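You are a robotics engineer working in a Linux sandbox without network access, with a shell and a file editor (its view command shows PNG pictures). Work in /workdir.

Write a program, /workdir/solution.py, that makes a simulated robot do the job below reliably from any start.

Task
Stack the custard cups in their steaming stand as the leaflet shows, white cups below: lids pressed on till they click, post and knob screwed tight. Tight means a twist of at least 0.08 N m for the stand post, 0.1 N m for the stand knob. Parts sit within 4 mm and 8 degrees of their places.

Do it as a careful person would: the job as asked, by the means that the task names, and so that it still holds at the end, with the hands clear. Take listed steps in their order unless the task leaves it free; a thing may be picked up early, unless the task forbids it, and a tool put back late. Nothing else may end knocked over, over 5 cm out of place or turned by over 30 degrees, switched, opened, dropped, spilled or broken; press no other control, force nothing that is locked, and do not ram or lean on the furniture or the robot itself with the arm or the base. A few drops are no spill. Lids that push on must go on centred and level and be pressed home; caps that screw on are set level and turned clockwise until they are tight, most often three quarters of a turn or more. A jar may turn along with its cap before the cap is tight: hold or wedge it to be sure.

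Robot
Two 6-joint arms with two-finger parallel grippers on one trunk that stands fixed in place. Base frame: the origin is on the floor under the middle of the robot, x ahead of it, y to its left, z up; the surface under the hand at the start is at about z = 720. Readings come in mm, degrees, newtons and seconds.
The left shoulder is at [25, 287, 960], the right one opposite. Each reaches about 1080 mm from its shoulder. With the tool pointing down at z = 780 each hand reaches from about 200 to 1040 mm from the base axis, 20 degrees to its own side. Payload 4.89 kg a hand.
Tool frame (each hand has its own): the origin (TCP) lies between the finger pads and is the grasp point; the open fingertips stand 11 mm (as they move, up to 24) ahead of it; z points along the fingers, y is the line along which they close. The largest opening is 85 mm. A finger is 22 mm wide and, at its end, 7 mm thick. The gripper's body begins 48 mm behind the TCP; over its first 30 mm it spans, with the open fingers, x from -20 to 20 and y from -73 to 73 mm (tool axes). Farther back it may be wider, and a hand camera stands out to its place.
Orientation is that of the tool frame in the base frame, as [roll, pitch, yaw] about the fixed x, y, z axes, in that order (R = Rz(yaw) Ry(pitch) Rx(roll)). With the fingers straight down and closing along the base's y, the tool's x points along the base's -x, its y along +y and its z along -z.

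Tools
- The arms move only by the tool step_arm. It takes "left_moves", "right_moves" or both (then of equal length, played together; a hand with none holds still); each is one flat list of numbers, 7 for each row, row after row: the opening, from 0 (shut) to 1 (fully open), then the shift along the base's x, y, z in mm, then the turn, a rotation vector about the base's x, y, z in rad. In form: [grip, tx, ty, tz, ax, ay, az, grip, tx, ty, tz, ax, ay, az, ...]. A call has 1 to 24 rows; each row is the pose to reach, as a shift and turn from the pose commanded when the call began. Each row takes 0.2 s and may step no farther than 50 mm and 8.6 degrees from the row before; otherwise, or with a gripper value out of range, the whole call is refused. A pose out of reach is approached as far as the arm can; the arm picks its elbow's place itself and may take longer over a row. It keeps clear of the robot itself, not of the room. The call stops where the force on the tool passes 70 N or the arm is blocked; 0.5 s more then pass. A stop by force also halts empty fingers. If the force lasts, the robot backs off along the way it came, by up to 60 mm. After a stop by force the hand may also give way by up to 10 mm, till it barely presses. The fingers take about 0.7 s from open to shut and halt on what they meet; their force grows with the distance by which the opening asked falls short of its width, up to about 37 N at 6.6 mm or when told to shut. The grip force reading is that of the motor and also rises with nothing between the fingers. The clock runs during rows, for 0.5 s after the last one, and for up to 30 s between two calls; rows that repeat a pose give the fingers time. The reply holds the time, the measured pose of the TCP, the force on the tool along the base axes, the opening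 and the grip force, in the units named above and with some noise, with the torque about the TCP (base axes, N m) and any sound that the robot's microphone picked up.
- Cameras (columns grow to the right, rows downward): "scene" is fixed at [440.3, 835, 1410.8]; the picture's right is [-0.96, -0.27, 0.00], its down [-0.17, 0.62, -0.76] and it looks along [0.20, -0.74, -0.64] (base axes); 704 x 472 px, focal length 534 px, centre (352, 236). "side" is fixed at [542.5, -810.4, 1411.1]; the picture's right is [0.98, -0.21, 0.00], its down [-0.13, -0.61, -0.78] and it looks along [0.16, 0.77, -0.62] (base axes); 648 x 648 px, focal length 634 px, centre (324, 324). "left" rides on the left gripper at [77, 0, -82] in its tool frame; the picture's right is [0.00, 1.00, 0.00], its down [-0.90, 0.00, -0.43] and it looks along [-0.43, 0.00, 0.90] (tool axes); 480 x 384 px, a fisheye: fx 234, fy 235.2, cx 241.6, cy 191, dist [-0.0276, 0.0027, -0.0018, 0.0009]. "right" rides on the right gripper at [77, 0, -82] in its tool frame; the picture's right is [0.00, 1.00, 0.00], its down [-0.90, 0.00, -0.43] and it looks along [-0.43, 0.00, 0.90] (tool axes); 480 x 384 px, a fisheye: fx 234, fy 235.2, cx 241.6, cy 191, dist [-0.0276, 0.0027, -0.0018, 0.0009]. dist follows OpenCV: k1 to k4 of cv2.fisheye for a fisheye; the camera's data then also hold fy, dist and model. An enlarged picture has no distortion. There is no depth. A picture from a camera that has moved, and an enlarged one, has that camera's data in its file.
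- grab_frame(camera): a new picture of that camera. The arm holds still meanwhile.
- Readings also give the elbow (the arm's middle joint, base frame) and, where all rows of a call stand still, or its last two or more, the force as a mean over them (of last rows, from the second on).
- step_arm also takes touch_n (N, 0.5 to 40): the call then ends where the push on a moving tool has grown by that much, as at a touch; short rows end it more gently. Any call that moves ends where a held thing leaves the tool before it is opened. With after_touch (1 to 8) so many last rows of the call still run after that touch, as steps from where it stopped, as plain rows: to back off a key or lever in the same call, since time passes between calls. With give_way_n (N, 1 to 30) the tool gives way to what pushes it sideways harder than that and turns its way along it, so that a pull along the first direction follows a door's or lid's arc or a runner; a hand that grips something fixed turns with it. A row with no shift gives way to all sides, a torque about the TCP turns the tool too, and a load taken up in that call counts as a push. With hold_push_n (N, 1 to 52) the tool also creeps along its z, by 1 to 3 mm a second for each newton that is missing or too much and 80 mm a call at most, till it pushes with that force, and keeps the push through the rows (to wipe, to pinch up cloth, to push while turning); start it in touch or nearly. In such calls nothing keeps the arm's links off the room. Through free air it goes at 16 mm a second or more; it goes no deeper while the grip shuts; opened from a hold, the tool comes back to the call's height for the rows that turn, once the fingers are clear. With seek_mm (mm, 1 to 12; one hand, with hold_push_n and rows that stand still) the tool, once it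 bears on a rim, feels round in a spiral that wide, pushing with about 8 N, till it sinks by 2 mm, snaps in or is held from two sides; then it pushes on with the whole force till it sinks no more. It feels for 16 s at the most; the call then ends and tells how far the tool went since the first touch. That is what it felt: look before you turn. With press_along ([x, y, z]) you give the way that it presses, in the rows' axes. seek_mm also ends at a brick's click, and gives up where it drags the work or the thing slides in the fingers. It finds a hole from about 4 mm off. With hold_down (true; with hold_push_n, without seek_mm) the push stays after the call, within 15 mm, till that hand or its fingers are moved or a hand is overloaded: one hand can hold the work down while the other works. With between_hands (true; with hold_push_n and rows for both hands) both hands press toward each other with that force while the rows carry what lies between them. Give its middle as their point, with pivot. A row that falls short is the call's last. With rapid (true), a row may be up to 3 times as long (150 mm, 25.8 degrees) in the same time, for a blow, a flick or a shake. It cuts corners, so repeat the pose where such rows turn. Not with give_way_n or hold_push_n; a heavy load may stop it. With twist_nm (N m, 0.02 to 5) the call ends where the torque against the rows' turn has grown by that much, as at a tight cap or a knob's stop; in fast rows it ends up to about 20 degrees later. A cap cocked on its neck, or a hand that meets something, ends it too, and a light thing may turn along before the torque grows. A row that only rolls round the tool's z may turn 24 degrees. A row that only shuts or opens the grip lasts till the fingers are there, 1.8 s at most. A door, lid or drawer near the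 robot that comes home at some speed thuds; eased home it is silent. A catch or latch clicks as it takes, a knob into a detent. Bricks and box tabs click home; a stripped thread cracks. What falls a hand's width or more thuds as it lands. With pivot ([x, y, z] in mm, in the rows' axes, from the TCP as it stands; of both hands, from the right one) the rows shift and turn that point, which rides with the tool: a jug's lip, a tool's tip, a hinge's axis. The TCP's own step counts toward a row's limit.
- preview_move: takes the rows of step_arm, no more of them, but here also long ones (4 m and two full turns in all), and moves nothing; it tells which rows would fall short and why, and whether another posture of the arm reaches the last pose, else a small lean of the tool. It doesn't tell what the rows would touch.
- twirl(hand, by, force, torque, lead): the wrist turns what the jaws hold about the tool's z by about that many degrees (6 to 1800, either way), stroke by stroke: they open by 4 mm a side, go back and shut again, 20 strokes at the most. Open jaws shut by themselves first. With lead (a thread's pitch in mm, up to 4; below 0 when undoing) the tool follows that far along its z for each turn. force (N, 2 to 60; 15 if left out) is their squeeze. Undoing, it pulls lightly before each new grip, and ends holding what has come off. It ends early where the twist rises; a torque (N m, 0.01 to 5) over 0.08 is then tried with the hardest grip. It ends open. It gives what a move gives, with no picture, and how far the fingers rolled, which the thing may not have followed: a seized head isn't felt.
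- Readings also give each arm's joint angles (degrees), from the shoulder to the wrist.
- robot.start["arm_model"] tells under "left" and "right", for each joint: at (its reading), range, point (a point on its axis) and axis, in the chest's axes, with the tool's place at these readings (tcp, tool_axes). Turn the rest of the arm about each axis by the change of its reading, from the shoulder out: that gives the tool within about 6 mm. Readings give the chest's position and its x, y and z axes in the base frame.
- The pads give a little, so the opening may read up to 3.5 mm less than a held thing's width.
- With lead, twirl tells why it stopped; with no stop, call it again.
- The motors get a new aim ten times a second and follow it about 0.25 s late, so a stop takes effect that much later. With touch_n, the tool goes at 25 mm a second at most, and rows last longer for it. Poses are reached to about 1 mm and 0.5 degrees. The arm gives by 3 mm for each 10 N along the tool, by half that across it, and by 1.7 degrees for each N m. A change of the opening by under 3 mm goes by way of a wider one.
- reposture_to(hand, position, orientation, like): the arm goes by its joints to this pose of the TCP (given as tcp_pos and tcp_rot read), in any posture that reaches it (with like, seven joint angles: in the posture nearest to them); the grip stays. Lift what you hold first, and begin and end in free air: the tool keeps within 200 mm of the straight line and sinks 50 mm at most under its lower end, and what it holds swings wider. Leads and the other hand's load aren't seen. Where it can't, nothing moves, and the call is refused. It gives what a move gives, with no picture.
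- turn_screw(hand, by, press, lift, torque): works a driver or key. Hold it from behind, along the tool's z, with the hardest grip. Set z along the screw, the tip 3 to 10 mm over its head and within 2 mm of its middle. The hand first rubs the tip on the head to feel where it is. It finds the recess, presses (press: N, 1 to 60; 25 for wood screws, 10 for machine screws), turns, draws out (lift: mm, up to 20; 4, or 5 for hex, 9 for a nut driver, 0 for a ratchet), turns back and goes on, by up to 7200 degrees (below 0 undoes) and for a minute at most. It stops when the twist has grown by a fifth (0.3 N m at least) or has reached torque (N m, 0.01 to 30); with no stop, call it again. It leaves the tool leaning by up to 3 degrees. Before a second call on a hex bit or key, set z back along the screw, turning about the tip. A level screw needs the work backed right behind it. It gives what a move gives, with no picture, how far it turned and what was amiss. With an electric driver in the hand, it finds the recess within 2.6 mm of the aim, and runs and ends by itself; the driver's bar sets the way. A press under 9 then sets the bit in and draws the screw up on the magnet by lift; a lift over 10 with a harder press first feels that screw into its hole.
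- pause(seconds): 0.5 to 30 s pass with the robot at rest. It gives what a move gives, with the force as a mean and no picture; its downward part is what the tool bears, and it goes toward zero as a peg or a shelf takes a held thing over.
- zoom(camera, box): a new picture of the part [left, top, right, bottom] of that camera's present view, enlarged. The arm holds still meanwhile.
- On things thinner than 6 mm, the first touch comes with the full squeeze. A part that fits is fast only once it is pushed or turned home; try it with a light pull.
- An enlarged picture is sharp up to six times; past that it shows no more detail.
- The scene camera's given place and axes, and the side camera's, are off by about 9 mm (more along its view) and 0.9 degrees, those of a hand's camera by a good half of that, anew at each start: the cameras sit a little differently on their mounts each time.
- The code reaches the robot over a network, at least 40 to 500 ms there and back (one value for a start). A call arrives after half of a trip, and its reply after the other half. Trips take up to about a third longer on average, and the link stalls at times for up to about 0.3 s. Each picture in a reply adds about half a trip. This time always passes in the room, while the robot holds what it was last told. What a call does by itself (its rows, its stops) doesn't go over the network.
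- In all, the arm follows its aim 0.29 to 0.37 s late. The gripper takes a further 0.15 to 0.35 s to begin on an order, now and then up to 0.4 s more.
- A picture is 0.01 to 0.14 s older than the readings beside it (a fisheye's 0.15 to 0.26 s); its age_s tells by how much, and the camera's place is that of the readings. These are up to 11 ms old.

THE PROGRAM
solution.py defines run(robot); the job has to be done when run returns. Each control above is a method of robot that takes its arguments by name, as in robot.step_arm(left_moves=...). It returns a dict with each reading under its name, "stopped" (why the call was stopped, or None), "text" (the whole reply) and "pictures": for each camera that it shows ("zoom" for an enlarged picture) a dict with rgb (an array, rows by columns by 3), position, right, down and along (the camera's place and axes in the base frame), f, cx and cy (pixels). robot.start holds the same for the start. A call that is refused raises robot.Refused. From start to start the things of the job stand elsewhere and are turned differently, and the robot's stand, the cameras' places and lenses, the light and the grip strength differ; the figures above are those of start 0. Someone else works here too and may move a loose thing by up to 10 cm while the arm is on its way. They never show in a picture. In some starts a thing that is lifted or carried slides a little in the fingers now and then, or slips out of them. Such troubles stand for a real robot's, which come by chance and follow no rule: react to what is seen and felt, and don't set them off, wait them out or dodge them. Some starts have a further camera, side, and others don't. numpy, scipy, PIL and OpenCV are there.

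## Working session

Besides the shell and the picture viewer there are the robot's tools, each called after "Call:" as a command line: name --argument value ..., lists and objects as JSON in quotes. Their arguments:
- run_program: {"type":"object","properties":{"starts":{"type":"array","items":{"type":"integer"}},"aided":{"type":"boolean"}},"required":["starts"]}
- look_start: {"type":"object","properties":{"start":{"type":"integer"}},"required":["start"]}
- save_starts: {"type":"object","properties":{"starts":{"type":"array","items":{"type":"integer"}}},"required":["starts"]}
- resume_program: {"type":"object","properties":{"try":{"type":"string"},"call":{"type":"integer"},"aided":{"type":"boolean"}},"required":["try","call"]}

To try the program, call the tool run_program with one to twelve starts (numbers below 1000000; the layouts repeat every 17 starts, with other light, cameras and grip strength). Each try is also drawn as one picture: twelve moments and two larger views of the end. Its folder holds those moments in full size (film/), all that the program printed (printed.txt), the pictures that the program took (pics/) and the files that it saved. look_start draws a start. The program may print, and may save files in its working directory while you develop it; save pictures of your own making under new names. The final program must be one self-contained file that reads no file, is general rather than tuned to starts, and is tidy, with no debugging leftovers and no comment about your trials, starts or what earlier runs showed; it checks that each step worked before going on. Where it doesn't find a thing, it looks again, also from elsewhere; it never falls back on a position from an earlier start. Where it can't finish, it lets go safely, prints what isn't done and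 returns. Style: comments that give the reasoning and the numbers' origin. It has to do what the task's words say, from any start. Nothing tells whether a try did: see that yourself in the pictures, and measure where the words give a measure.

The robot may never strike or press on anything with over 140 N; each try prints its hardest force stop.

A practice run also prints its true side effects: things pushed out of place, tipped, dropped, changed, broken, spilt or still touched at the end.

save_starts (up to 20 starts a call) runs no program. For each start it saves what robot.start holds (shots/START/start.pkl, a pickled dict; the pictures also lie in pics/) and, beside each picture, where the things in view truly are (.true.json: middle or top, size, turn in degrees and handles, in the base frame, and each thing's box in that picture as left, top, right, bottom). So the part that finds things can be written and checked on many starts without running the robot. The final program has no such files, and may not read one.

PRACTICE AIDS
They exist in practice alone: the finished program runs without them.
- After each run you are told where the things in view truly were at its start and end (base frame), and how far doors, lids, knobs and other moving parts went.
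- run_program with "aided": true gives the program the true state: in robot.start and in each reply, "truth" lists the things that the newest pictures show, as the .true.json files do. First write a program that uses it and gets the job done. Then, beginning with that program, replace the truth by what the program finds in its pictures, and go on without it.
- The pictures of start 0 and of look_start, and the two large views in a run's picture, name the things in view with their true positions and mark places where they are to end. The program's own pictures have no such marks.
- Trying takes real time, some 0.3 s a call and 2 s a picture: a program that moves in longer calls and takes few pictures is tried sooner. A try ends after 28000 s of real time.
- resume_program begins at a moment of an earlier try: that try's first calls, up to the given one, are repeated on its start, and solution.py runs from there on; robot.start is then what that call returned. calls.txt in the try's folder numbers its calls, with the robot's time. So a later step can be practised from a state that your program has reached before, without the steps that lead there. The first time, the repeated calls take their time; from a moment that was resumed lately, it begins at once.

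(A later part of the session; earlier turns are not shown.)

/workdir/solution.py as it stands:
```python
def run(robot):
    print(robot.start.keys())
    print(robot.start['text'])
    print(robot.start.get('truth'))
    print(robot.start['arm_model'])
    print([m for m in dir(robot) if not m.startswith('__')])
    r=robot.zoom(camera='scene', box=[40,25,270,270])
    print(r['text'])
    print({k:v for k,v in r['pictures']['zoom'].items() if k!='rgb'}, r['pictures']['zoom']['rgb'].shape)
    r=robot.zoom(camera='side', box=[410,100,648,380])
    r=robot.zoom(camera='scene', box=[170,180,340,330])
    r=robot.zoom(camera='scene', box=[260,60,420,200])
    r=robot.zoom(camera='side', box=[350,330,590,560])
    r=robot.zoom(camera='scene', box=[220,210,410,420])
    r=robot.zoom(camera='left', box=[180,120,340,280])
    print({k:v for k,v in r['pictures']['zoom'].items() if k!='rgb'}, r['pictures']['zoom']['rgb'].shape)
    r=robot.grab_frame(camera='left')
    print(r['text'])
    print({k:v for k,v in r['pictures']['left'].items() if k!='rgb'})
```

```bash
mkdir -p /workdir/dev; cd /workdir; cat > dev/base.py <<'EOF'
import numpy as np, cv2, math, json, pickle
from scipy.spatial.transform import Rotation as Rot
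def rpy(r): return Rot.from_euler('xyz', r, degrees=True).as_matrix()
def Rz(a): return Rot.from_euler('z', a, degrees=True).as_matrix()
def Ry(a): return Rot.from_euler('y', a, degrees=True).as_matrix()
def Rx(a): return Rot.from_euler('x', a, degrees=True).as_matrix()
DOWN=np.diag([-1.,1,-1])
def tool(yaw=0,pitch=0,roll=0):
    # yaw 0: camera toward -x. pitch>0: fingers point away from the camera side (outward)
    return Rz(yaw)@Ry(-pitch)@Rx(roll)@DOWN
class Arm:
    def __init__(s,robot,side):
        s.r=robot; s.side=side; s.last=robot.start
        s.p=np.array(robot.start[side+'_tcp_pos'],float); s.R=rpy(robot.start[side+'_tcp_rot']); s.g=min(1,robot.start[side+'_opening']/85)
    def meas(s): return np.array(s.last[s.side+'_tcp_pos'],float), rpy(s.last[s.side+'_tcp_rot'])
    def go(s,p=None,R=None,g=None,step=40,astep=8,hold=0,quiet=False,**kw):
        p=s.p if p is None else np.array(p,float); R=s.R if R is None else R; g=s.g if g is None else g
        d=p-s.p; rv=Rot.from_matrix(R@s.R.T).as_rotvec()
        n=max(1,int(math.ceil(max(np.linalg.norm(d)/step,np.degrees(np.linalg.norm(rv))/astep))))
        done=0
        while done<n:
            k=min(24-hold,n-done); rows=[]
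            for i in list(range(1,k+1))+[k]*hold: rows+=[float(g)]+list(map(float,d*i/n))+list(map(float,rv*i/n))
            s.last=s.r.step_arm(**{s.side+'_moves':rows},**kw); done+=k
            if s.last['stopped']:
                s.p,s.R=s.meas(); s.g=g; break
        else: s.p,s.R,s.g=p,R,g
        if not quiet: s.show()
        return s.last
    def show(s,tag=''):
        l=s.last; k=s.side
        print(tag,k,'t',l['clock'],'cmd',np.round(s.p,1),'pos',l[k+'_tcp_pos'],l[k+'_tcp_rot'],'F',l[k+'_ft_force'],'T',l[k+'_wrist_torque'],'o',l[k+'_opening'],l[k+'_gripper_force'],'stop',l['stopped'],list(l.get('pictures',{}).keys()),{a:b for a,b in l.items() if 'sound' in a})
def project(pic,P):
    d=np.asarray(P,float)-pic['position']; x,y,z=d@pic['right'],d@pic['down'],d@pic['along']
    if pic.get('model')=='fisheye':
        r=np.hypot(x,y); th=np.arctan2(r,z); k=pic['dist']; t=th*(1+k[0]*th**2+k[1]*th**4+k[2]*th**6+k[3]*th**8)/np.maximum(r,1e-9)
        return np.stack([pic['cx']+pic['f']*x*t,pic['cy']+pic['fy']*y*t],-1)
    return np.stack([pic['cx']+pic['f']*x/z,pic['cy']+pic['f']*y/z],-1)
def zoom_at(robot,cam,pic,P,half):
    u,v=project(pic,P); H,W=pic['rgb'].shape[:2]
    b=[int(max(0,u-half)),int(max(0,v-half)),int(min(W,u+half)),int(min(H,v+half))]
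    r=robot.zoom(camera=cam,box=b); z=r['pictures']['zoom']
    print('zoom',cam,b,{k:v for k,v in z.items() if k in('f','cx','cy','along','position')},z['rgb'].shape)
    return r
EOF
cat > dev/e1.py <<'EOF'
def run(robot):
    L=Arm(robot,'left'); Rr=Arm(robot,'right')
    sc=robot.start['pictures']['scene']; sd=robot.start['pictures']['side']
    r=Rr.go([620,-250,1000],tool(90)); print(r['text'])
    zoom_at(robot,'side',sd,Rr.p+[0,0,60],130)
    r=Rr.go([620,-250,950],tool(0))
    zoom_at(robot,'side',sd,Rr.p+[0,0,60],130)
    r=L.go([700,150,950],tool(0,0)); print(r['text'])
    zoom_at(robot,'scene',sc,L.p+[0,0,60],110)
    r=L.go([730,80,1050],tool(0,0))
    r=L.go([780,60,1030],tool(170,-45))
    print(r['text'])
    r=robot.grab_frame(camera='left'); pic=r['pictures']['left']
    r=robot.grab_frame(camera='scene')
    for y in (150,50,-50):
        for z in (900,800):
            zoom_at(robot,'left',pic,[1000+(z-720)*.45,y,z],60)
    print(robot.preview_move(left_moves=[1,400,0,0,0,0,0])['text'])
EOF
cat dev/base.py dev/e1.py > solution.py
```

```text
(no output)
```

Call:
run_program --starts '[0]'

```text
start 0: the program ran to its end; ended at 24 s after 17 calls; force stops 0; side effects: none; picture: runs/003_start0/film.png
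truly, at the start (base frame, mm): stand foot middle [830.0, 53.0, 742.0], turned -91.0 degrees; cup tier middle [839.0, 261.0, 756.0], turned -91.0 degrees; vanilla custard cup middle [826.0, 400.0, 749.0], turned -70.0 degrees; vanilla custard cup middle [694.0, 129.0, 749.0], turned -91.0 degrees; vanilla custard cup middle [604.0, -2.0, 749.0], turned 101.0 degrees; cup tier middle [831.0, -155.0, 756.0], turned -91.0 degrees; chocolate custard cup middle [674.0, -98.0, 749.0], turned -3.0 degrees; chocolate custard cup middle [835.0, -387.0, 747.0], turned -125.0 degrees; chocolate custard cup middle [676.0, -390.0, 746.0], turned 133.0 degrees; drip cover middle [669.0, 391.0, 737.0], turned -91.0 degrees; stand post middle [863.0, -318.0, 799.0], turned -91.0 degrees; cup lid middle [602.0, 253.0, 734.0], turned -120.0 degrees; cup lid middle [586.0, 135.0, 734.0], turned 117.0 degrees; cup lid middle [698.0, 246.0, 734.0], turned 113.0 degrees; cup lid middle [590.0, -97.0, 734.0], turned 166.0 degrees; cup lid middle [604.0, -176.0, 734.0], turned -91.0 degrees
truly, at the end (base frame, mm): stand foot middle [830.0, 53.0, 742.0], turned -91.0 degrees; cup tier middle [839.0, 261.0, 756.0], turned -91.0 degrees; vanilla custard cup middle [826.0, 400.0, 749.0], turned -70.0 degrees; vanilla custard cup middle [694.0, 129.0, 749.0], turned -91.0 degrees; vanilla custard cup middle [604.0, -2.0, 749.0], turned 101.0 degrees; cup tier middle [831.0, -155.0, 756.0], turned -91.0 degrees; chocolate custard cup middle [674.0, -98.0, 749.0], turned -3.0 degrees; chocolate custard cup middle [835.0, -387.0, 747.0], turned -125.0 degrees; chocolate custard cup middle [676.0, -390.0, 746.0], turned 133.0 degrees; drip cover middle [669.0, 391.0, 737.0], turned -91.0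 degrees; stand post middle [863.0, -318.0, 799.0], turned -91.0 degrees; cup lid middle [602.0, 253.0, 734.0], turned -120.0 degrees; cup lid middle [586.0, 135.0, 734.0], turned 117.0 degrees; cup lid middle [698.0, 246.0, 734.0], turned 113.0 degrees; cup lid middle [590.0, -97.0, 734.0], turned 166.0 degrees; cup lid middle [604.0, -176.0, 734.0], turned -91.0 degrees
'along': array([ 0.205 , -0.7363, -0.6448]), 'f': 1144.6, 'cx': 446.4, 'cy': 467.7} (472, 704, 3)
 left t 12.7 cmd [ 730.   80. 1050.] pos [730.9, 79.2, 1051.2] [-180.0, 0.0, -179.9] F [0.3, 0.6, 0.5] T [-0.01, 0.02, -0.01] o 85.2 0.1 stop None [] {}
 left t 18.1 cmd [ 780.   60. 1030.] pos [777.7, 61.8, 1031.6] [-174.2, -44.2, -23.9] F [0.2, 0.3, 0.0] T [0.0, 0.01, 0.0] o 85.2 0.0 stop None [] {}
clock: 18.1
left_tcp_pos: [777.7, 61.8, 1031.6]
left_tcp_rot: [-174.2, -44.2, -23.9]
left_ft_force: [0.2, 0.3, 0.0]
left_wrist_torque: [0.0, 0.01, 0.0]
left_opening: 85.2
left_gripper_force: 0.0
left_joint angles: [17.3, 29.7, 0.0, 90.1, 164.2, 91.1, 175.3]
left_elbow: [260.7, 350.2, 1328.5]
left hand out of reach, approached as far as the arm can: row 22 (row 22: joint 6 at its end (1 is at the shoulder); short by 4.0 mm and 11.0 degrees)
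right_tcp_pos: [620.0, -250.6, 950.3]
right_tcp_rot: [180.0, -0.2, -179.9]
right_ft_force: [-0.2, 0.6, 0.3]
right_wrist_torque: [-0.01, 0.0, 0.01]
right_opening: 85.1
right_gripper_force: 0.1
right_joint angles: [3.6, 16.3, 0.0, 100.2, 116.3, 89.9, 3.5]
right_elbow: [180.0, -407.6, 1370.1]
left joints allow a turn about the tool's z of: [350.0, 0.0]
chest position: [0.0, -0.0, 960.1]
chest axes: [[1.0, 0.0, 0.0], [0.0, 1.0, 0.0], [0.0, 0.0, 1.0]]
zoom left [73, 32, 193, 152] {'position': array([ 774.1,   54.9, 1144. ]), 'along': array([ 0.3274, -0.0449, -0.9438]), 'f': 499.8, 'cx': 586.4, 'cy': 557.5} (480, 480, 3)
zoom left [98, 83, 218, 203] {'position': array([ 774.1,   54.8, 1144. ]), 'along': array([ 0.3273, -0.0448, -0.9438]), 'f': 696.7, 'cx': 550.5, 'cy': 425.2} (480, 480, 3)
zoom left [130, 9, 250, 129] {'position': array([ 774.1,   54.9, 1144. ]), 'along': array([ 0.3273, -0.0448, -0.9438]), 'f': 551.2, 'cx': 420.7, 'cy': 628.8} (480, 480, 3)
zoom left [149, 63, 269, 183] {'position': array([ 774.1,   54.9, 1144. ]), 'along': array([ 0.3273, -0.0448, -0.9438]), 'f': 772.1, 'cx': 372.8, 'cy': 506.2} (480, 480, 3)
zoom left [188, 0, 308, 111] {'position': array([ 774.1,   54.9, 1144. ]), 'along': array([ 0.3273, -0.0448, -0.9438]), 'f': 614.3, 'cx': 214.6, 'cy': 698.1} (480, 480, 3)
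zoom left [200, 46, 320, 166] {'position': array([ 774.1,   54.9, 1144. ]), 'along': array([ 0.3273, -0.0448, -0.9438]), 'f': 738.9, 'cx': 165.5, 'cy': 559.0} (480, 480, 3)
left hand would fall short: row 1 (row 1: joint 3 at its end (1 is at the shoulder); short by 132.0 mm and 0.0 degrees; no clear posture reaches the last pose from here)
```

```bash
cd /workdir; cat > dev/mont.py <<'EOF'
import sys, cv2, numpy as np
# usage: mont.py out cols size files...
out,cols,size=sys.argv[1],int(sys.argv[2]),int(sys.argv[3]); ims=[]
for f in sys.argv[4:]:
    im=cv2.imread(f); s=size/max(im.shape[:2]); im=cv2.resize(im,None,fx=s,fy=s,interpolation=cv2.INTER_AREA if s<1 else cv2.INTER_CUBIC)
    cv2.putText(im,f.split('/')[-1][:14],(3,14),0,0.45,(0,0,255),1); ims.append(im)
h=max(i.shape[0] for i in ims); w=max(i.shape[1] for i in ims)
ims=[cv2.copyMakeBorder(i,0,h-i.shape[0],0,w-i.shape[1],0) for i in ims]
while len(ims)%cols: ims.append(np.zeros_like(ims[0]))
cv2.imwrite(out,np.vstack([np.hstack(ims[i:i+cols]) for i in range(0,len(ims),cols)]))
EOF
ls runs/003_start0/pics/*.png | xargs -n1 basename | tr '\n' ' '; head -c 1500 runs/003_start0/printed.txt; cd runs/003_start0/pics; python3 ../../../dev/mont.py /tmp/m.png 3 440 $(ls *zoom.png | head -3) $(ls *zoom.png | tail -6 | sed -n '1p;3p;4p')
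```

```text
000_left.png 000_right.png 000_scene.png 000_side.png 002_zoom.png 005_zoom.png 007_zoom.png 012_left.png 013_scene.png 014_zoom.png 015_zoom.png 016_zoom.png 017_zoom.png 018_zoom.png 019_zoom.png  right t 3.4 cmd [ 620. -250. 1000.] pos [619.3, -250.4, 999.8] [180.0, -0.2, -90.0] F [-0.2, -0.9, -0.1] T [0.01, 0.02, 0.01] o 85.1 0.1 stop None [] {}
clock: 3.4
left_tcp_pos: [538.5, 155.8, 1011.2]
left_tcp_rot: [-180.0, 0.0, -179.9]
left_ft_force: [-0.4, -0.3, 0.9]
left_wrist_torque: [0.01, -0.02, 0.0]
left_opening: 85.2
left_gripper_force: 0.1
left_joint angles: [14.7, 8.0, 0.0, 101.0, 109.0, 90.0, 14.8]
left_elbow: [115.6, 400.0, 1383.4]
right_tcp_pos: [619.3, -250.4, 999.8]
right_tcp_rot: [180.0, -0.2, -90.0]
right_ft_force: [-0.2, -0.9, -0.1]
right_wrist_torque: [0.01, 0.02, 0.01]
right_opening: 85.1
right_gripper_force: 0.1
right_joint angles: [3.7, 13.6, 0.0, 96.0, 109.5, 90.2, -86.3]
right_elbow: [158.6, -405.2, 1371.8]
right joints allow a turn about the tool's z of: [260.0, -80.0]
chest position: [0.0, -0.0, 960.1]
chest axes: [[1.0, 0.0, 0.0001], [0.0, 1.0, 0.0001], [-0.0001, -0.0001, 1.0]]
zoom side [153, 121, 413, 381] {'position': array([ 542.5, -810.4, 1411.1]), 'along': array([ 0.1647,  0.7656, -0.6219]), 'f': 1580.8, 'cx': 426.2, 'cy': 505.9} (648, 648, 3)
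 right t 7.5 cmd [ 620. -250.  950.] pos [620.0, -250.8, 950.2] [180.0, -0.2, -180.0] F [0.5, -0.4, -1.2] T [-0.02, -0.03, 0.01] o 85.1 0.1 stop None [] {}
zoom side [155, 160, 415, 420] {'position': array([ 542.5, -810.4, 1411.1]), 'along': array([ 0.1647,  0.7656, -0.6219]), 'f': 1580.8, 'cx': 421.2, 'cy': 408.7} (648, 648, 3)
 left t 10.1 cmd [700. 150. 950.] pos [700.4, 150.1, 950.8] [-180.0, -0.1, 
```

View /tmp/m.png

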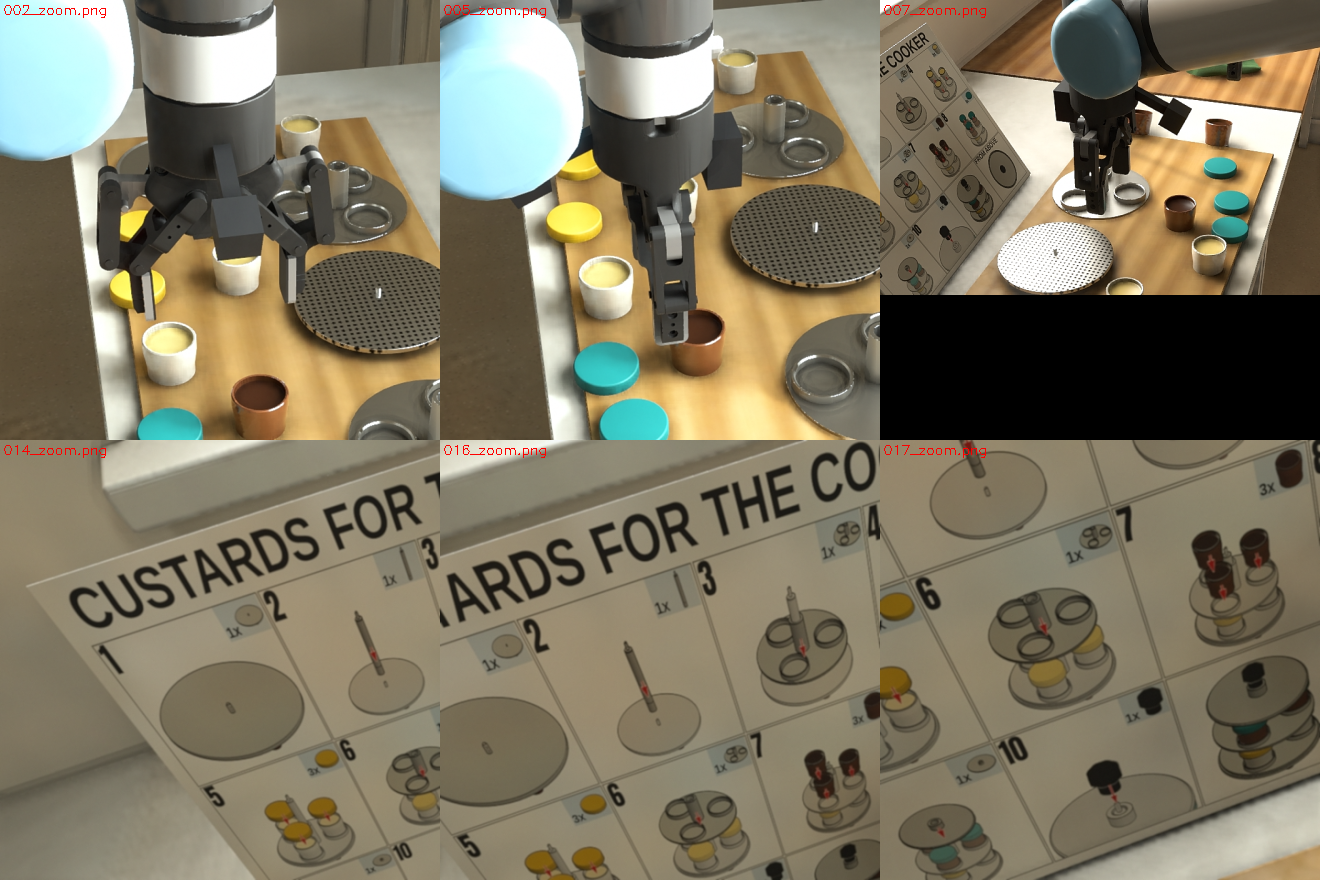

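```bash
cd /workdir; cat >> dev/base.py <<'EOF'
CAMR=np.array([[0,1,0],[-0.9023,0,-0.4311],[-0.4311,0,0.9023]]).T
def handpic(arm):
    p,R=arm.meas(); pic=dict(arm.r.start['pictures'][arm.side]); C=R@CAMR
    pic.update(position=p+R@np.array([77,0,-82.]),right=C[:,0],down=C[:,1],along=C[:,2]); return pic
LOG=[]
def shot(arm,P,rad,tag):
    pic=handpic(arm); pts=np.array(P)+rad*np.array([pic['right'],-pic['right'],pic['down'],-pic['down']])
    uv=project(pic,pts); lo=np.clip(uv.min(0),0,[480,384]); hi=np.clip(uv.max(0),0,[480,384])
    r=arm.r.zoom(camera=arm.side,box=[int(lo[0]),int(lo[1]),int(hi[0]),int(hi[1])]); z=r['pictures']['zoom']
    LOG.append(dict(z,tag=tag,side=arm.side,tcp=arm.last[arm.side+'_tcp_pos'],rot=arm.last[arm.side+'_tcp_rot'],cmd=(arm.p.copy(),arm.R.copy()),joints=arm.last[arm.side+'_joint angles'],keys=list(r.keys())))
    return z
def dump(): pickle.dump(LOG,open('log.pkl','wb'))
EOF
cat > dev/e2.py <<'EOF'
def run(robot):
    L=Arm(robot,'left'); Rr=Arm(robot,'right')
    def views(A,P,rad,tag,lst,d=110):
        P=np.array(P,float)
        for yaw,pitch in lst:
            R=tool(yaw,pitch); A.go(P-R[:,2]*d,R,hold=2,quiet=True); 
            if A.last['stopped']: A.show()
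            shot(A,P,rad,tag)
        A.go(A.p+[0,0,60],tool(0),quiet=True)
    V=[(0,0),(0,20),(70,0),(70,-20),(-70,0),(-70,15),(-140,0)]
    L.go([602,253,900],quiet=True)
    views(L,[602,253,740],45,'ylid',V)
    views(L,[694,129,755],45,'wcup',V)
    views(L,[669,391,735],100,'cover',V,140)
    views(L,[839,261,745],100,'tier',V,150)
    views(L,[830,53,742],100,'foot',[(0,0),(0,20),(60,0),(-70,0),(-70,15)],150)
    L.go([600,250,1000],quiet=True)
    Rr.go([604,-176,950],quiet=True)
    views(Rr,[604,-176,740],45,'tlid',V)
    views(Rr,[674,-98,755],45,'bcup',V)
    views(Rr,[676,-390,750],45,'bcupt',V[:5])
    Rr.go([780,-318,1000],quiet=True)
    views(Rr,[863,-318,830],80,'post',[(0,20),(0,35),(60,20),(-60,20)],140)
    views(Rr,[925,-360,735],35,'knob',[(0,20),(-60,20),(-90,10)],190)
    dump(); print(LOG[0]['keys'])
EOF
cat dev/base.py dev/e2.py > solution.py
```

```text
(no output)
```

Call:
run_program --starts '[0]'

```text
start 0: the program ran to its end; ended at 256 s after 132 calls; force stops 0; side effects: none; picture: runs/004_start0/film.png
truly, at the start (base frame, mm): stand foot middle [830.0, 53.0, 742.0], turned -91.0 degrees; cup tier middle [839.0, 261.0, 756.0], turned -91.0 degrees; vanilla custard cup middle [826.0, 400.0, 749.0], turned -70.0 degrees; vanilla custard cup middle [694.0, 129.0, 749.0], turned -91.0 degrees; vanilla custard cup middle [604.0, -2.0, 749.0], turned 101.0 degrees; cup tier middle [831.0, -155.0, 756.0], turned -91.0 degrees; chocolate custard cup middle [674.0, -98.0, 749.0], turned -3.0 degrees; chocolate custard cup middle [835.0, -387.0, 747.0], turned -125.0 degrees; chocolate custard cup middle [676.0, -390.0, 746.0], turned 133.0 degrees; drip cover middle [669.0, 391.0, 737.0], turned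 -91.0 degrees; stand post middle [863.0, -318.0, 799.0], turned -91.0 degrees; cup lid middle [602.0, 253.0, 734.0], turned -120.0 degrees; cup lid middle [586.0, 135.0, 734.0], turned 117.0 degrees; cup lid middle [698.0, 246.0, 734.0], turned 113.0 degrees; cup lid middle [590.0, -97.0, 734.0], turned 166.0 degrees; cup lid middle [604.0, -176.0, 734.0], turned -91.0 degrees
truly, at the end (base frame, mm): stand foot middle [830.0, 53.0, 742.0], turned -91.0 degrees; cup tier middle [839.0, 261.0, 756.0], turned -91.0 degrees; vanilla custard cup middle [826.0, 400.0, 749.0], turned -70.0 degrees; vanilla custard cup middle [694.0, 129.0, 749.0], turned -91.0 degrees; vanilla custard cup middle [604.0, -2.0, 749.0], turned 101.0 degrees; cup tier middle [831.0, -155.0, 756.0], turned -91.0 degrees; chocolate custard cup middle [674.0, -98.0, 749.0], turned -3.0 degrees; chocolate custard cup middle [835.0, -387.0, 747.0], turned -125.0 degrees; chocolate custard cup middle [676.0, -390.0, 746.0], turned 133.0 degrees; drip cover middle [669.0, 391.0, 737.0], turned -91.0 degrees; stand post middle [863.0, -318.0, 799.0], turned -91.0 degrees; cup lid middle [602.0, 253.0, 734.0], turned -120.0 degrees; cup lid middle [586.0, 135.0, 734.0], turned 117.0 degrees; cup lid middle [698.0, 246.0, 734.0], turned 113.0 degrees; cup lid middle [590.0, -97.0, 734.0], turned 166.0 degrees; cup lid middle [604.0, -176.0, 734.0], turned -91.0 degrees
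['stopped', 'text', '4.59 times; it has an f, cx and cy of its own', 'pictures']
```

```bash
cd /workdir; ls runs/004_start0; cat > /tmp/a.py <<'EOF'
import sys; sys.path.insert(0,'dev')
from base import *
np.set_printoptions(precision=2,suppress=True,linewidth=200)
L=pickle.load(open('runs/004_start0/log.pkl','rb'))
for i,z in enumerate(L):
    cv2.imwrite(f'/tmp/z{i:02d}_{z["tag"]}.png',z['rgb'][:,:,::-1])
    if i%3: continue
    R=rpy(z['rot']); C=np.array([z['right'],z['down'],z['along']]).T
    print(i,z['tag'],z['side'],R.T@(z['position']-z['tcp']),np.degrees(Rot.from_matrix((R@CAMR).T@C).as_rotvec()),'cmd err',np.array(z['tcp'])-z['cmd'][0],np.degrees(Rot.from_matrix(R@z['cmd'][1].T).as_rotvec()),z['f'],z['rgb'].shape[:2])
EOF
python3 /tmp/a.py
```

```text
calls.txt
film
film.png
log.pkl
pics
printed.txt
solution.py
0 ylid left [ 76.2    0.13 -81.9 ] [-0.01 -0.02  0.11] cmd err [-0.1 -0.6 -0.2] [-0.  -0.   0.1] 1073.5 (480, 480)
3 ylid left [ 76.43  -0.81 -82.17] [-0.04  0.01  0.06] cmd err [0.43 0.15 0.93] [ 0.16 -0.16  0.23] 1072.1 (480, 480)
6 ylid left [ 77.66   0.31 -81.86] [ 0.13 -0.05  0.01] cmd err [ 0.5 -0.9 -0.5] [-0.01 -0.14  0.1 ] 1073.5 (480, 480)
9 wcup left [ 76.19  -0.72 -82.2 ] [-0.   -0.11  0.07] cmd err [ 0.  -0.2 -0.3] [ 0.03  0.09 -0.2 ] 1073.5 (480, 480)
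12 wcup left [ 76.69   1.3  -82.18] [ 0.09 -0.05  0.08] cmd err [ 0.54 -0.15 -0.45] [ 0.09  0.03 -0.1 ] 1062.6 (480, 480)
15 cover left [ 75.68   0.04 -81.26] [0.04 0.   0.09] cmd err [0.18 1.4  0.34] [ 0.09 -0.1   0.03] 506.0 (480, 480)
18 cover left [ 77.06   1.46 -82.14] [ 0.13 -0.02  0.06] cmd err [ 0.6 -1.1  1.2] [-0.13  0.06 -0.  ] 505.1 (480, 480)
21 tier left [ 75.96   0.13 -81.53] [-0.03  0.03  0.09] cmd err [-1.1  0.7  0.9] [-0.  -0.1 -0.2] 530.6 (480, 480)
24 tier left [ 76.87  -0.64 -82.37] [-0.06 -0.01  0.05] cmd err [-0.75  0.19  0.85] [-0.1  -0.26  0.2 ] 529.3 (480, 480)
27 tier left [ 77.56   0.47 -82.  ] [ 0.07 -0.02 -0.02] cmd err [-1.1 -0.1 -0.5] [-0.08 -0.06 -0.2 ] 525.3 (480, 480)
30 foot left [ 75.8   -0.79 -81.93] [-0.03  0.01  0.06] cmd err [-1.1  0.4  0.8] [ 0.09 -0.05 -0.1 ] 529.3 (480, 480)
33 tlid right [ 77.8   0.5 -81.9] [-0.    0.04  0.04] cmd err [-1.6 -0.4  0.2] [0. 0. 0.] 1087.3 (480, 480)
36 tlid right [ 77.04   1.03 -82.  ] [-0.08 -0.06  0.08] cmd err [-0.07  0.75  0.33] [-0.03 -0.09  0.13] 1072.1 (480, 480)
39 tlid right [ 76.81  -1.46 -81.7 ] [ 0.08 -0.03  0.  ] cmd err [-0.2  0.2  0.3] [-0.08 -0.06 -0.1 ] 1073.5 (480, 480)
42 bcup right [ 76.63   1.24 -81.47] [ 0.01 -0.07  0.02] cmd err [ 0.1 -0.2  0.2] [ 0.15 -0.16 -0.  ] 1062.6 (480, 480)
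45 bcup right [ 77.79  -0.55 -81.96] [ 0.07 -0.01  0.08] cmd err [ 0.34 -0.15 -0.45] [ 0.06  0.12 -0.03] 1073.5 (480, 480)
48 bcupt right [ 77.73   0.88 -82.09] [ 0.08 -0.01  0.11] cmd err [ 0.52  0.8  -0.27] [ 0.  -0.2  0.1] 1073.5 (480, 480)
51 bcupt right [ 78.01  -0.54 -81.64] [0.09 0.04 0.02] cmd err [ 0.5 -1.   0.5] [-0.13  0.06 -0.  ] 1070.7 (480, 480)
54 post right [ 76.35   1.09 -81.4 ] [-0.   -0.08  0.04] cmd err [-0.66 -0.73  0.54] [ 0.04 -0.13 -0.03] 656.5 (480, 480)
57 knob right [ 77.63  -0.74 -81.92] [0.08 0.03 0.07] cmd err [-0.81  0.92  1.06] [ 0.13 -0.03 -0.17] 1790.6 (480, 480)
```

```bash
cd /workdir; python3 dev/mont.py /tmp/m.png 4 360 /tmp/z00* /tmp/z03* /tmp/z07* /tmp/z08* /tmp/z14* /tmp/z15* /tmp/z21* /tmp/z22* /tmp/z28* /tmp/z33* /tmp/z40* /tmp/z47* /tmp/z52* /tmp/z53* /tmp/z56* /tmp/z58*
```

```text
(no output)
```

View /tmp/m.png

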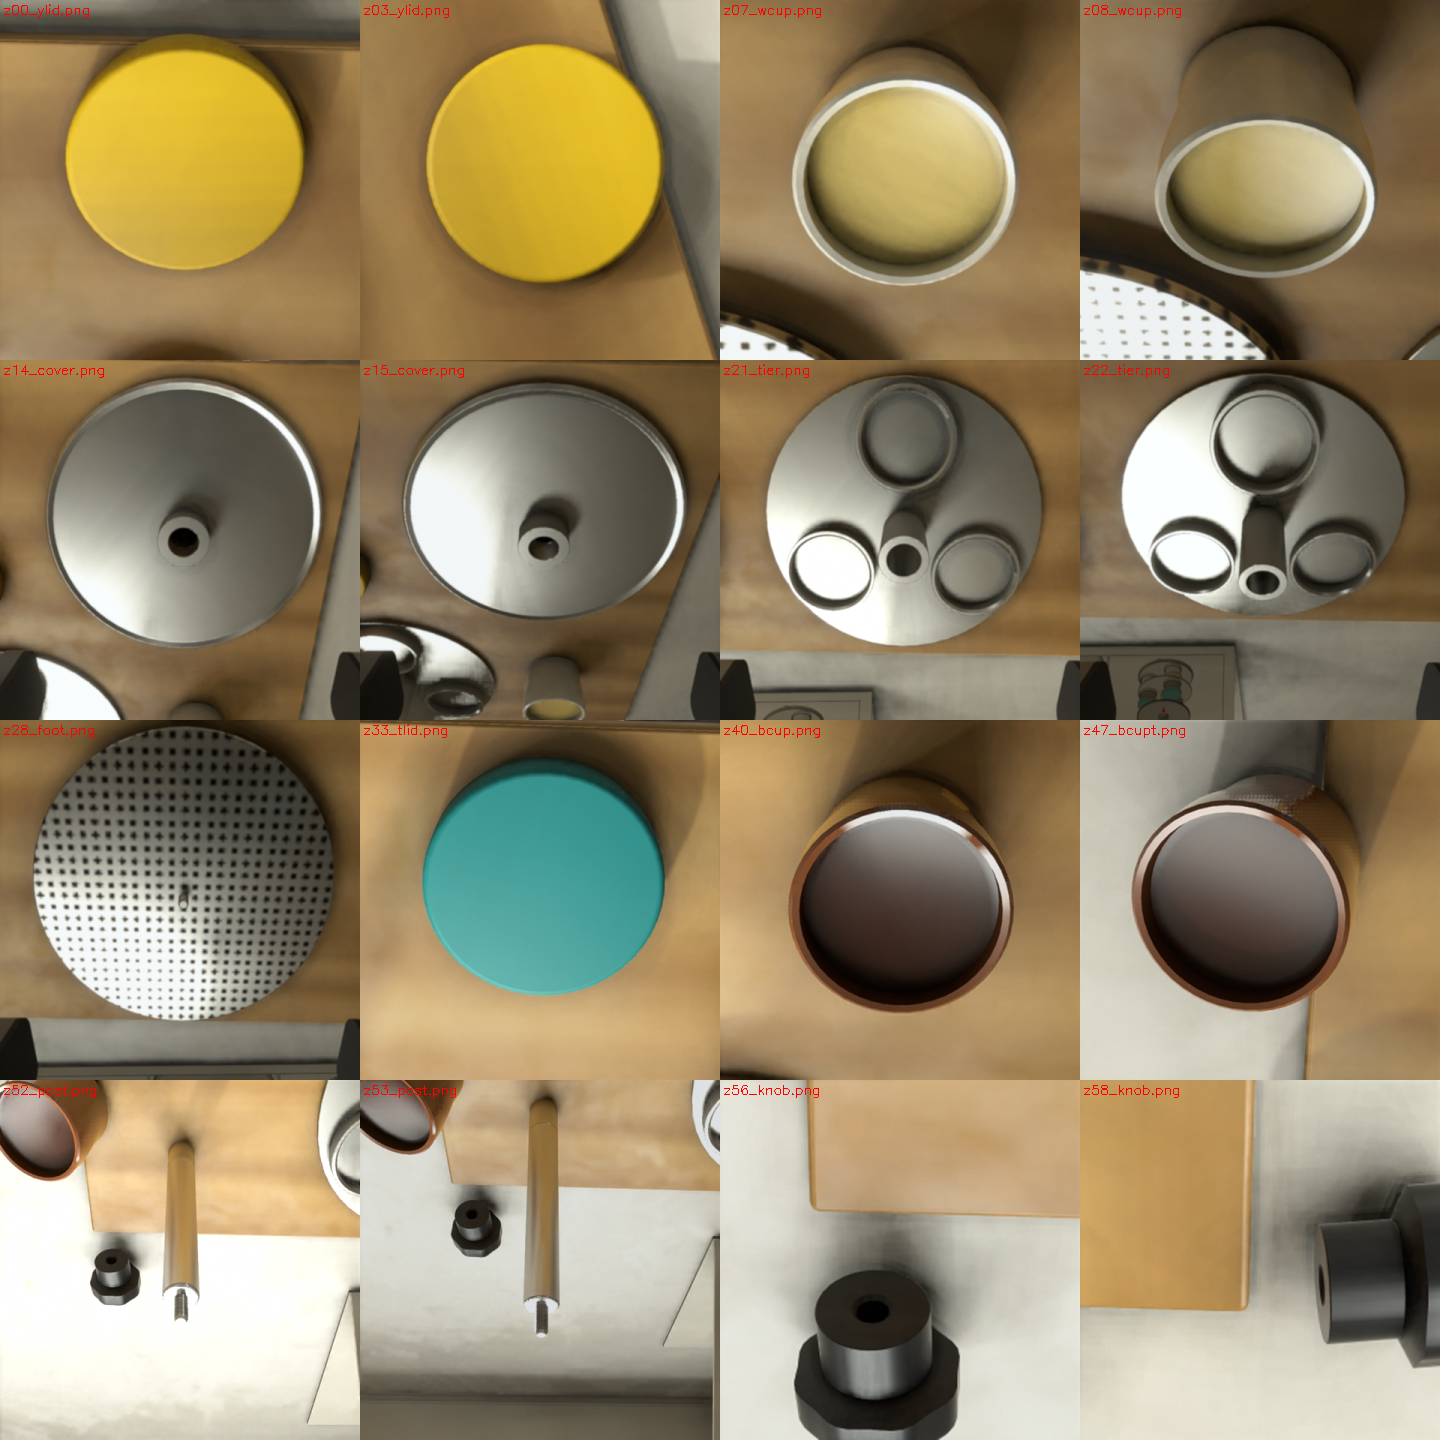

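```bash
cd /workdir; cat > dev/fitx.py <<'EOF'
import sys; sys.path.insert(0,'/workdir/dev')
from base import *
from scipy.optimize import least_squares
np.set_printoptions(precision=2,suppress=True,linewidth=200)
def camof(z,cal,mode=0):
    C=np.array([z['right'],z['down'],z['along']]).T
    u,_,vt=np.linalg.svd(C); C=u@vt
    pos=z['position']
    if mode==1: pos=np.array(z['tcp'])+C@CAMR.T@np.array([77,0,-82.])
    pos=pos+C@CAMR.T@cal[:3]; C=C@Rot.from_rotvec(np.radians(cal[3:])).as_matrix()
    return dict(z,position=pos,right=C[:,0],down=C[:,1],along=C[:,2])
def outline(rims,walls,solids,eye,n=72):
    P=[];T=[];I=[]
    a=np.linspace(0,2*np.pi,n,endpoint=False); c,s=np.cos(a),np.sin(a)
    for i,(x,y,z,r) in enumerate(rims):
        P.append(np.c_[x+r*c,y+r*s,z+0*c]); T.append(np.c_[-s,c,0*c]); I+= [i]*n
    for i,(x,y,z0,r0,z1,r1) in enumerate(walls):
        d=eye[:2]-[x,y]; re=r0+(r1-r0)*(eye[2]-z0)/(z1-z0); b=math.atan2(d[1],d[0]); w=math.acos(np.clip(re/np.hypot(*d),-1,1))
        t=np.linspace(.08,.92,12)[:,None]
        for q in (b-w,b+w):
            A=np.array([x+r0*math.cos(q),y+r0*math.sin(q),z0]);B=np.array([x+r1*math.cos(q),y+r1*math.sin(q),z1])
            P.append(A+(B-A)*t); T.append(np.tile((B-A)/np.linalg.norm(B-A),(12,1))); I+=[len(rims)+i]*12
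    P=np.vstack(P);T=np.vstack(T); vis=np.ones(len(P),bool)
    D=eye-P
    for x,y,z0,r0,z1,r1 in solids:
        for z in np.linspace(z0+.05,z1-.05,12):
            t=(z-P[:,2])/D[:,2]; Q=P+D*t[:,None]
            vis&=~((t>0)&(np.hypot(Q[:,0]-x,Q[:,1]-y)<r0+(r1-r0)*(z-z0)/(z1-z0)-.12))
    return P,T,vis,np.array(I)
def measure(img,uv,nrm,k):
    s=np.arange(-k-2,k+2.01,.5); tg=nrm[:,::-1]*[1,-1]; prof=0
    for o in (-2,0,2):
        q=(uv[:,None]+nrm[:,None]*s[None,:,None]+tg[:,None]*o).astype(np.float32)
        prof=prof+cv2.remap(img,q[...,0],q[...,1],cv2.INTER_LINEAR,borderMode=cv2.BORDER_REPLICATE)/3
    g=np.linalg.norm(prof[:,2:]-prof[:,:-2],axis=2); s=s[1:-1]
    pk=(g[:,1:-1]>=g[:,2:])&(g[:,1:-1]>g[:,:-2]); sc=pk*g[:,1:-1]**.7*np.exp(-.5*(s[1:-1]/(k*.7))**2)
    j=sc.argmax(1)+1; i=np.arange(len(uv)); a,b,c=g[i,j-1],g[i,j],g[i,j+1]
    return s[j]+.5*np.clip(.5*(a-c)/np.minimum(a-2*b+c,-1e-6),-1,1), b*(sc.max(1)>0)
def prep(z): return cv2.GaussianBlur(cv2.cvtColor(z['rgb'].astype(np.float32)/255,cv2.COLOR_RGB2Lab)*np.float32([1,1.5,1.5]),(0,0),1.0)
def pose(q): return np.array(q[:3]),Rot.from_rotvec(np.radians([q[3],q[4],0])).as_matrix()@Rz(q[5])
def solve(pics,unpack,x0,ks=(30,20,12,8,5,3,3),prior=None,mode=0,draw=None):
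    x=np.array(x0,float); ims=[prep(z) for z in pics]
    def geo(x,i):
        cal,q,shape=unpack(x,i); cam=camof(pics[i],cal,mode); p,R=pose(q)
        P,T,vis,I=outline(*shape,R.T@(cam['position']-p)); uv=project(cam,P@R.T+p); return uv,vis,I,project(cam,(P+T*.5)@R.T+p)-uv
    for k in ks:
        obs=[]
        for i in range(len(pics)):
            uv,vis,I,t=geo(x,i); n=t[:,::-1]*[1,-1]; n/=np.linalg.norm(n,axis=1)[:,None]
            d,g=measure(ims[i],uv,n,k); ok=vis&(g>.8)&(uv>3).all(1)&(uv<476).all(1)
            obs.append((ok,uv+n*d[:,None],n,I))
        def res(x):
            r=[((geo(x,i)[0]-o[1])*o[2]).sum(1)[o[0]] for i,o in enumerate(obs)]
            if prior is not None: r.append((x-x0)*prior)
            return np.concatenate(r)
        s=least_squares(res,x,loss='cauchy',f_scale=max(.5,k/6),max_nfev=5,x_scale=1.0,diff_step=None); x=s.x
    out=[np.median(abs(((geo(x,i)[0]-o[1])*o[2]).sum(1)[o[0]])) for i,o in enumerate(obs)]
    if draw:
        for i,z in enumerate(pics):
            im=cv2.resize(z['rgb'][:,:,::-1],None,fx=2,fy=2,interpolation=cv2.INTER_CUBIC); uv,vis,I,t=geo(x,i)
            for u in uv[vis]: cv2.circle(im,(int((u[0]*2+.5)*16),int((u[1]*2+.5)*16)),20,(255,0,255),-1,cv2.LINE_AA,4)
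            cv2.imwrite(f'/tmp/{draw}{i}.png',im)
    return x,np.array(out),s
EOF
cat > /tmp/a.py <<'EOF'
import sys; sys.path.insert(0,'dev')
from fitx import *
L=pickle.load(open('runs/004_start0/log.pkl','rb'))
for tag,P in(('ylid',[602,253,728]),('tlid',[604,-176,728])):
  pics=[z for z in L if z['tag']==tag]
  for mode in (0,1):
    def un(x,i):
        r,rt,zt=x[11:14]
        return x[:6],list(x[6:11])+[0],([(0,0,0,r),(0,0,zt,rt)],[],[(0,0,0,r,11,r)])
    x0=[0]*6+P+[0,0,30,29.7,11.6]
    x,o,s=solve(pics,un,x0,prior=np.array([.05]*3+[.5]*3+[0,0,0,5,5,100,1,1]),mode=mode,draw=tag)
    print(tag,mode,x,o)
EOF
time python3 /tmp/a.py
```

```text
ylid 0 [ -1.62  -0.9   -9.79   0.07  -0.21   1.04 603.44 252.98 727.7    0.16  -0.82  32.03  31.94  11.11] [0.53 0.38 0.79 0.77 0.68 1.01 0.4 ]
ylid 1 [ -0.36   0.43   0.89  -0.82  -0.5    2.43 602.66 252.95 735.69   1.15   1.76  30.    29.76   2.69] [3.48 1.72 1.61  nan 0.82 2.27 1.27]
tlid 0 [ -14.77    0.08   14.27    1.62    0.12   -0.13  603.16 -174.62  728.63    1.24    2.82   28.16   27.55   11.91] [0.29 0.49 0.71 0.73 0.51 0.85 0.72]
tlid 1 [  -1.38    6.23   -7.78    0.38   -1.67    1.32  604.26 -175.59  732.17    0.1     3.5    31.     31.7     6.47] [1.03 0.74 0.93 0.78 0.86 1.   0.95]
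numpy/_core/fromnumeric.py:3860: RuntimeWarning: Mean of empty slice.
  return _methods._mean(a, axis=axis, dtype=dtype,
numpy/_core/_methods.py:144: RuntimeWarning: invalid value encountered in scalar divide
  ret = ret.dtype.type(ret / rcount)

real	0m6.984s
user	0m7.778s
sys	0m0.842s
```

```bash
cd /workdir; python3 - <<'EOF'
s=open('dev/fitx.py').read()
s=s.replace("def solve(",'''def shift(img,uv,n,reach=70):
    gx=cv2.Sobel(cv2.GaussianBlur(img,(0,0),2),-1,1,0)/8; gy=cv2.Sobel(cv2.GaussianBlur(img,(0,0),2),-1,0,1)/8
    g=np.arange(-reach,reach+1,2); dx,dy=np.meshgrid(g,g); sc=0
    for u,m in zip(uv,n):
        X=np.clip((u[0]+dx).round().astype(int),0,479);Y=np.clip((u[1]+dy).round().astype(int),0,479)
        sc=sc+np.sqrt(np.linalg.norm(gx[Y,X]*m[0]+gy[Y,X]*m[1],axis=-1))
    j=sc.argmax(); return np.array([dx.flat[j],dy.flat[j]])
def solve(''')
s=s.replace("for k in ks:","for it,k in enumerate(ks):").replace("            d,g=measure(","            if it==0 and coarse: uv=uv+shift(ims[i],uv[vis],n[vis])\n            d,g=measure(").replace("draw=None)","draw=None,coarse=True)").replace("ks=(30,20,12,8,5,3,3)","ks=(10,10,8,5,3,3)").replace("max_nfev=5","max_nfev=15")
open('dev/fitx.py','w').write(s)
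EOF
time python3 /tmp/a.py
```

```text
ylid 0 [ -8.95   4.26   1.87   0.83  -1.69   1.73 603.35 253.06 727.17   1.36   2.64  30.    29.61  12.72] [0.68 0.7  0.91 0.93 0.42 1.03 0.86]
ylid 1 [-10.11   6.03   1.36   1.2   -2.36   3.04 602.38 252.66 726.44   1.63   2.48  30.    29.64  13.05] [0.52 0.44 1.2  0.73 0.84 0.58 0.83]
tlid 0 [  -7.05    0.35    3.75    0.53    0.08   -0.5   603.34 -174.56  729.08   -0.09   -0.62   30.     29.96   11.02] [0.33 0.35 0.62  nan 1.32 0.84 0.28]
tlid 1 [ -12.53    3.34   14.65    1.03   -0.92    0.28  604.02 -175.35  727.69    1.01    2.59   28.31   27.8    12.09] [0.31 0.67 0.6  0.89 0.71 0.69 1.11]
numpy/_core/fromnumeric.py:3860: RuntimeWarning: Mean of empty slice.
  return _methods._mean(a, axis=axis, dtype=dtype,
numpy/_core/_methods.py:144: RuntimeWarning: invalid value encountered in scalar divide
  ret = ret.dtype.type(ret / rcount)

real	0m18.319s
user	0m30.237s
sys	0m0.539s
```

```bash
cd /workdir; cat > /tmp/a.py <<'EOF'
import sys; sys.path.insert(0,'dev')
from fitx import *
L=pickle.load(open('runs/004_start0/log.pkl','rb'))
for tag,P in(('ylid',[602,253,728]),('tlid',[604,-176,728])):
  pics=[z for z in L if z['tag']==tag]
  for j,z in enumerate(pics):
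    def un(x,i):
        return np.zeros(6),list(x[:3])+[0,0,0],([(0,0,0,30),(0,0,11.6,29.7)],[],[(0,0,0,30,11,30)])
    x,o,s=solve([z],un,P,draw=tag+str(j))
    C=np.array([z['right'],z['down'],z['along']]).T
    print(tag,x,o,C.T@(x-P),z['cx'],z['cy'])
EOF
time python3 /tmp/a.py;  python3 dev/mont.py /tmp/m.png 3 400 /tmp/ylid[0136]0.png /tmp/tlid[13]0.png
```

```text
ylid [596.92 254.08 731.34] [0.41] [ 1.08 -3.14 -5.2 ] 238.0 310.9
ylid [596.87 254.13 728.57] [0.36] [ 1.13 -3.18 -4.06] 235.3 314.9
ylid [600.59 247.87 730.17] [0.64] [-0.46 -3.85 -4.24] 242.9 313.0
ylid [600.39 249.09 733.9 ] [0.2] [ 0.18 -3.61 -6.29] 237.6 317.8
ylid [602.56 259.22 731.14] [0.49] [ 2.65 -3.76 -5.26] 242.9 313.0
ylid [602.45 259.53 728.61] [0.53] [ 2.65 -4.16 -4.35] 240.1 314.9
ylid [608.86 255.61 730.06] [0.61] [ 2.42 -5.39 -4.82] 247.8 310.9
tlid [ 598.15 -175.04  733.05] [0.23] [ 0.96 -3.1  -7.07] 240.5 304.0
tlid [ 596.99 -174.93  730.79] [0.25] [ 1.06 -2.92 -6.95] 238.0 313.0
tlid [ 601.84 -179.7   732.72] [0.38] [ 0.78 -1.77 -6.08] 242.6 315.6
tlid [ 602.45 -177.83  735.14] [0.1] [ 0.81 -1.53 -7.33] 242.6 318.1
tlid [ 600.9  -170.18  732.46] [0.29] [-0.91 -3.98 -6.83] 245.0 317.3
tlid [ 600.65 -169.09  731.27] [0.22] [-0.82 -3.7  -7.43] 247.8 313.3
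tlid [ 607.25 -170.67  733.19] [0.36] [-2.   -3.11 -7.23] 242.9 313.0
real	0m3.906s
user	0m3.891s
sys	0m0.264s
```

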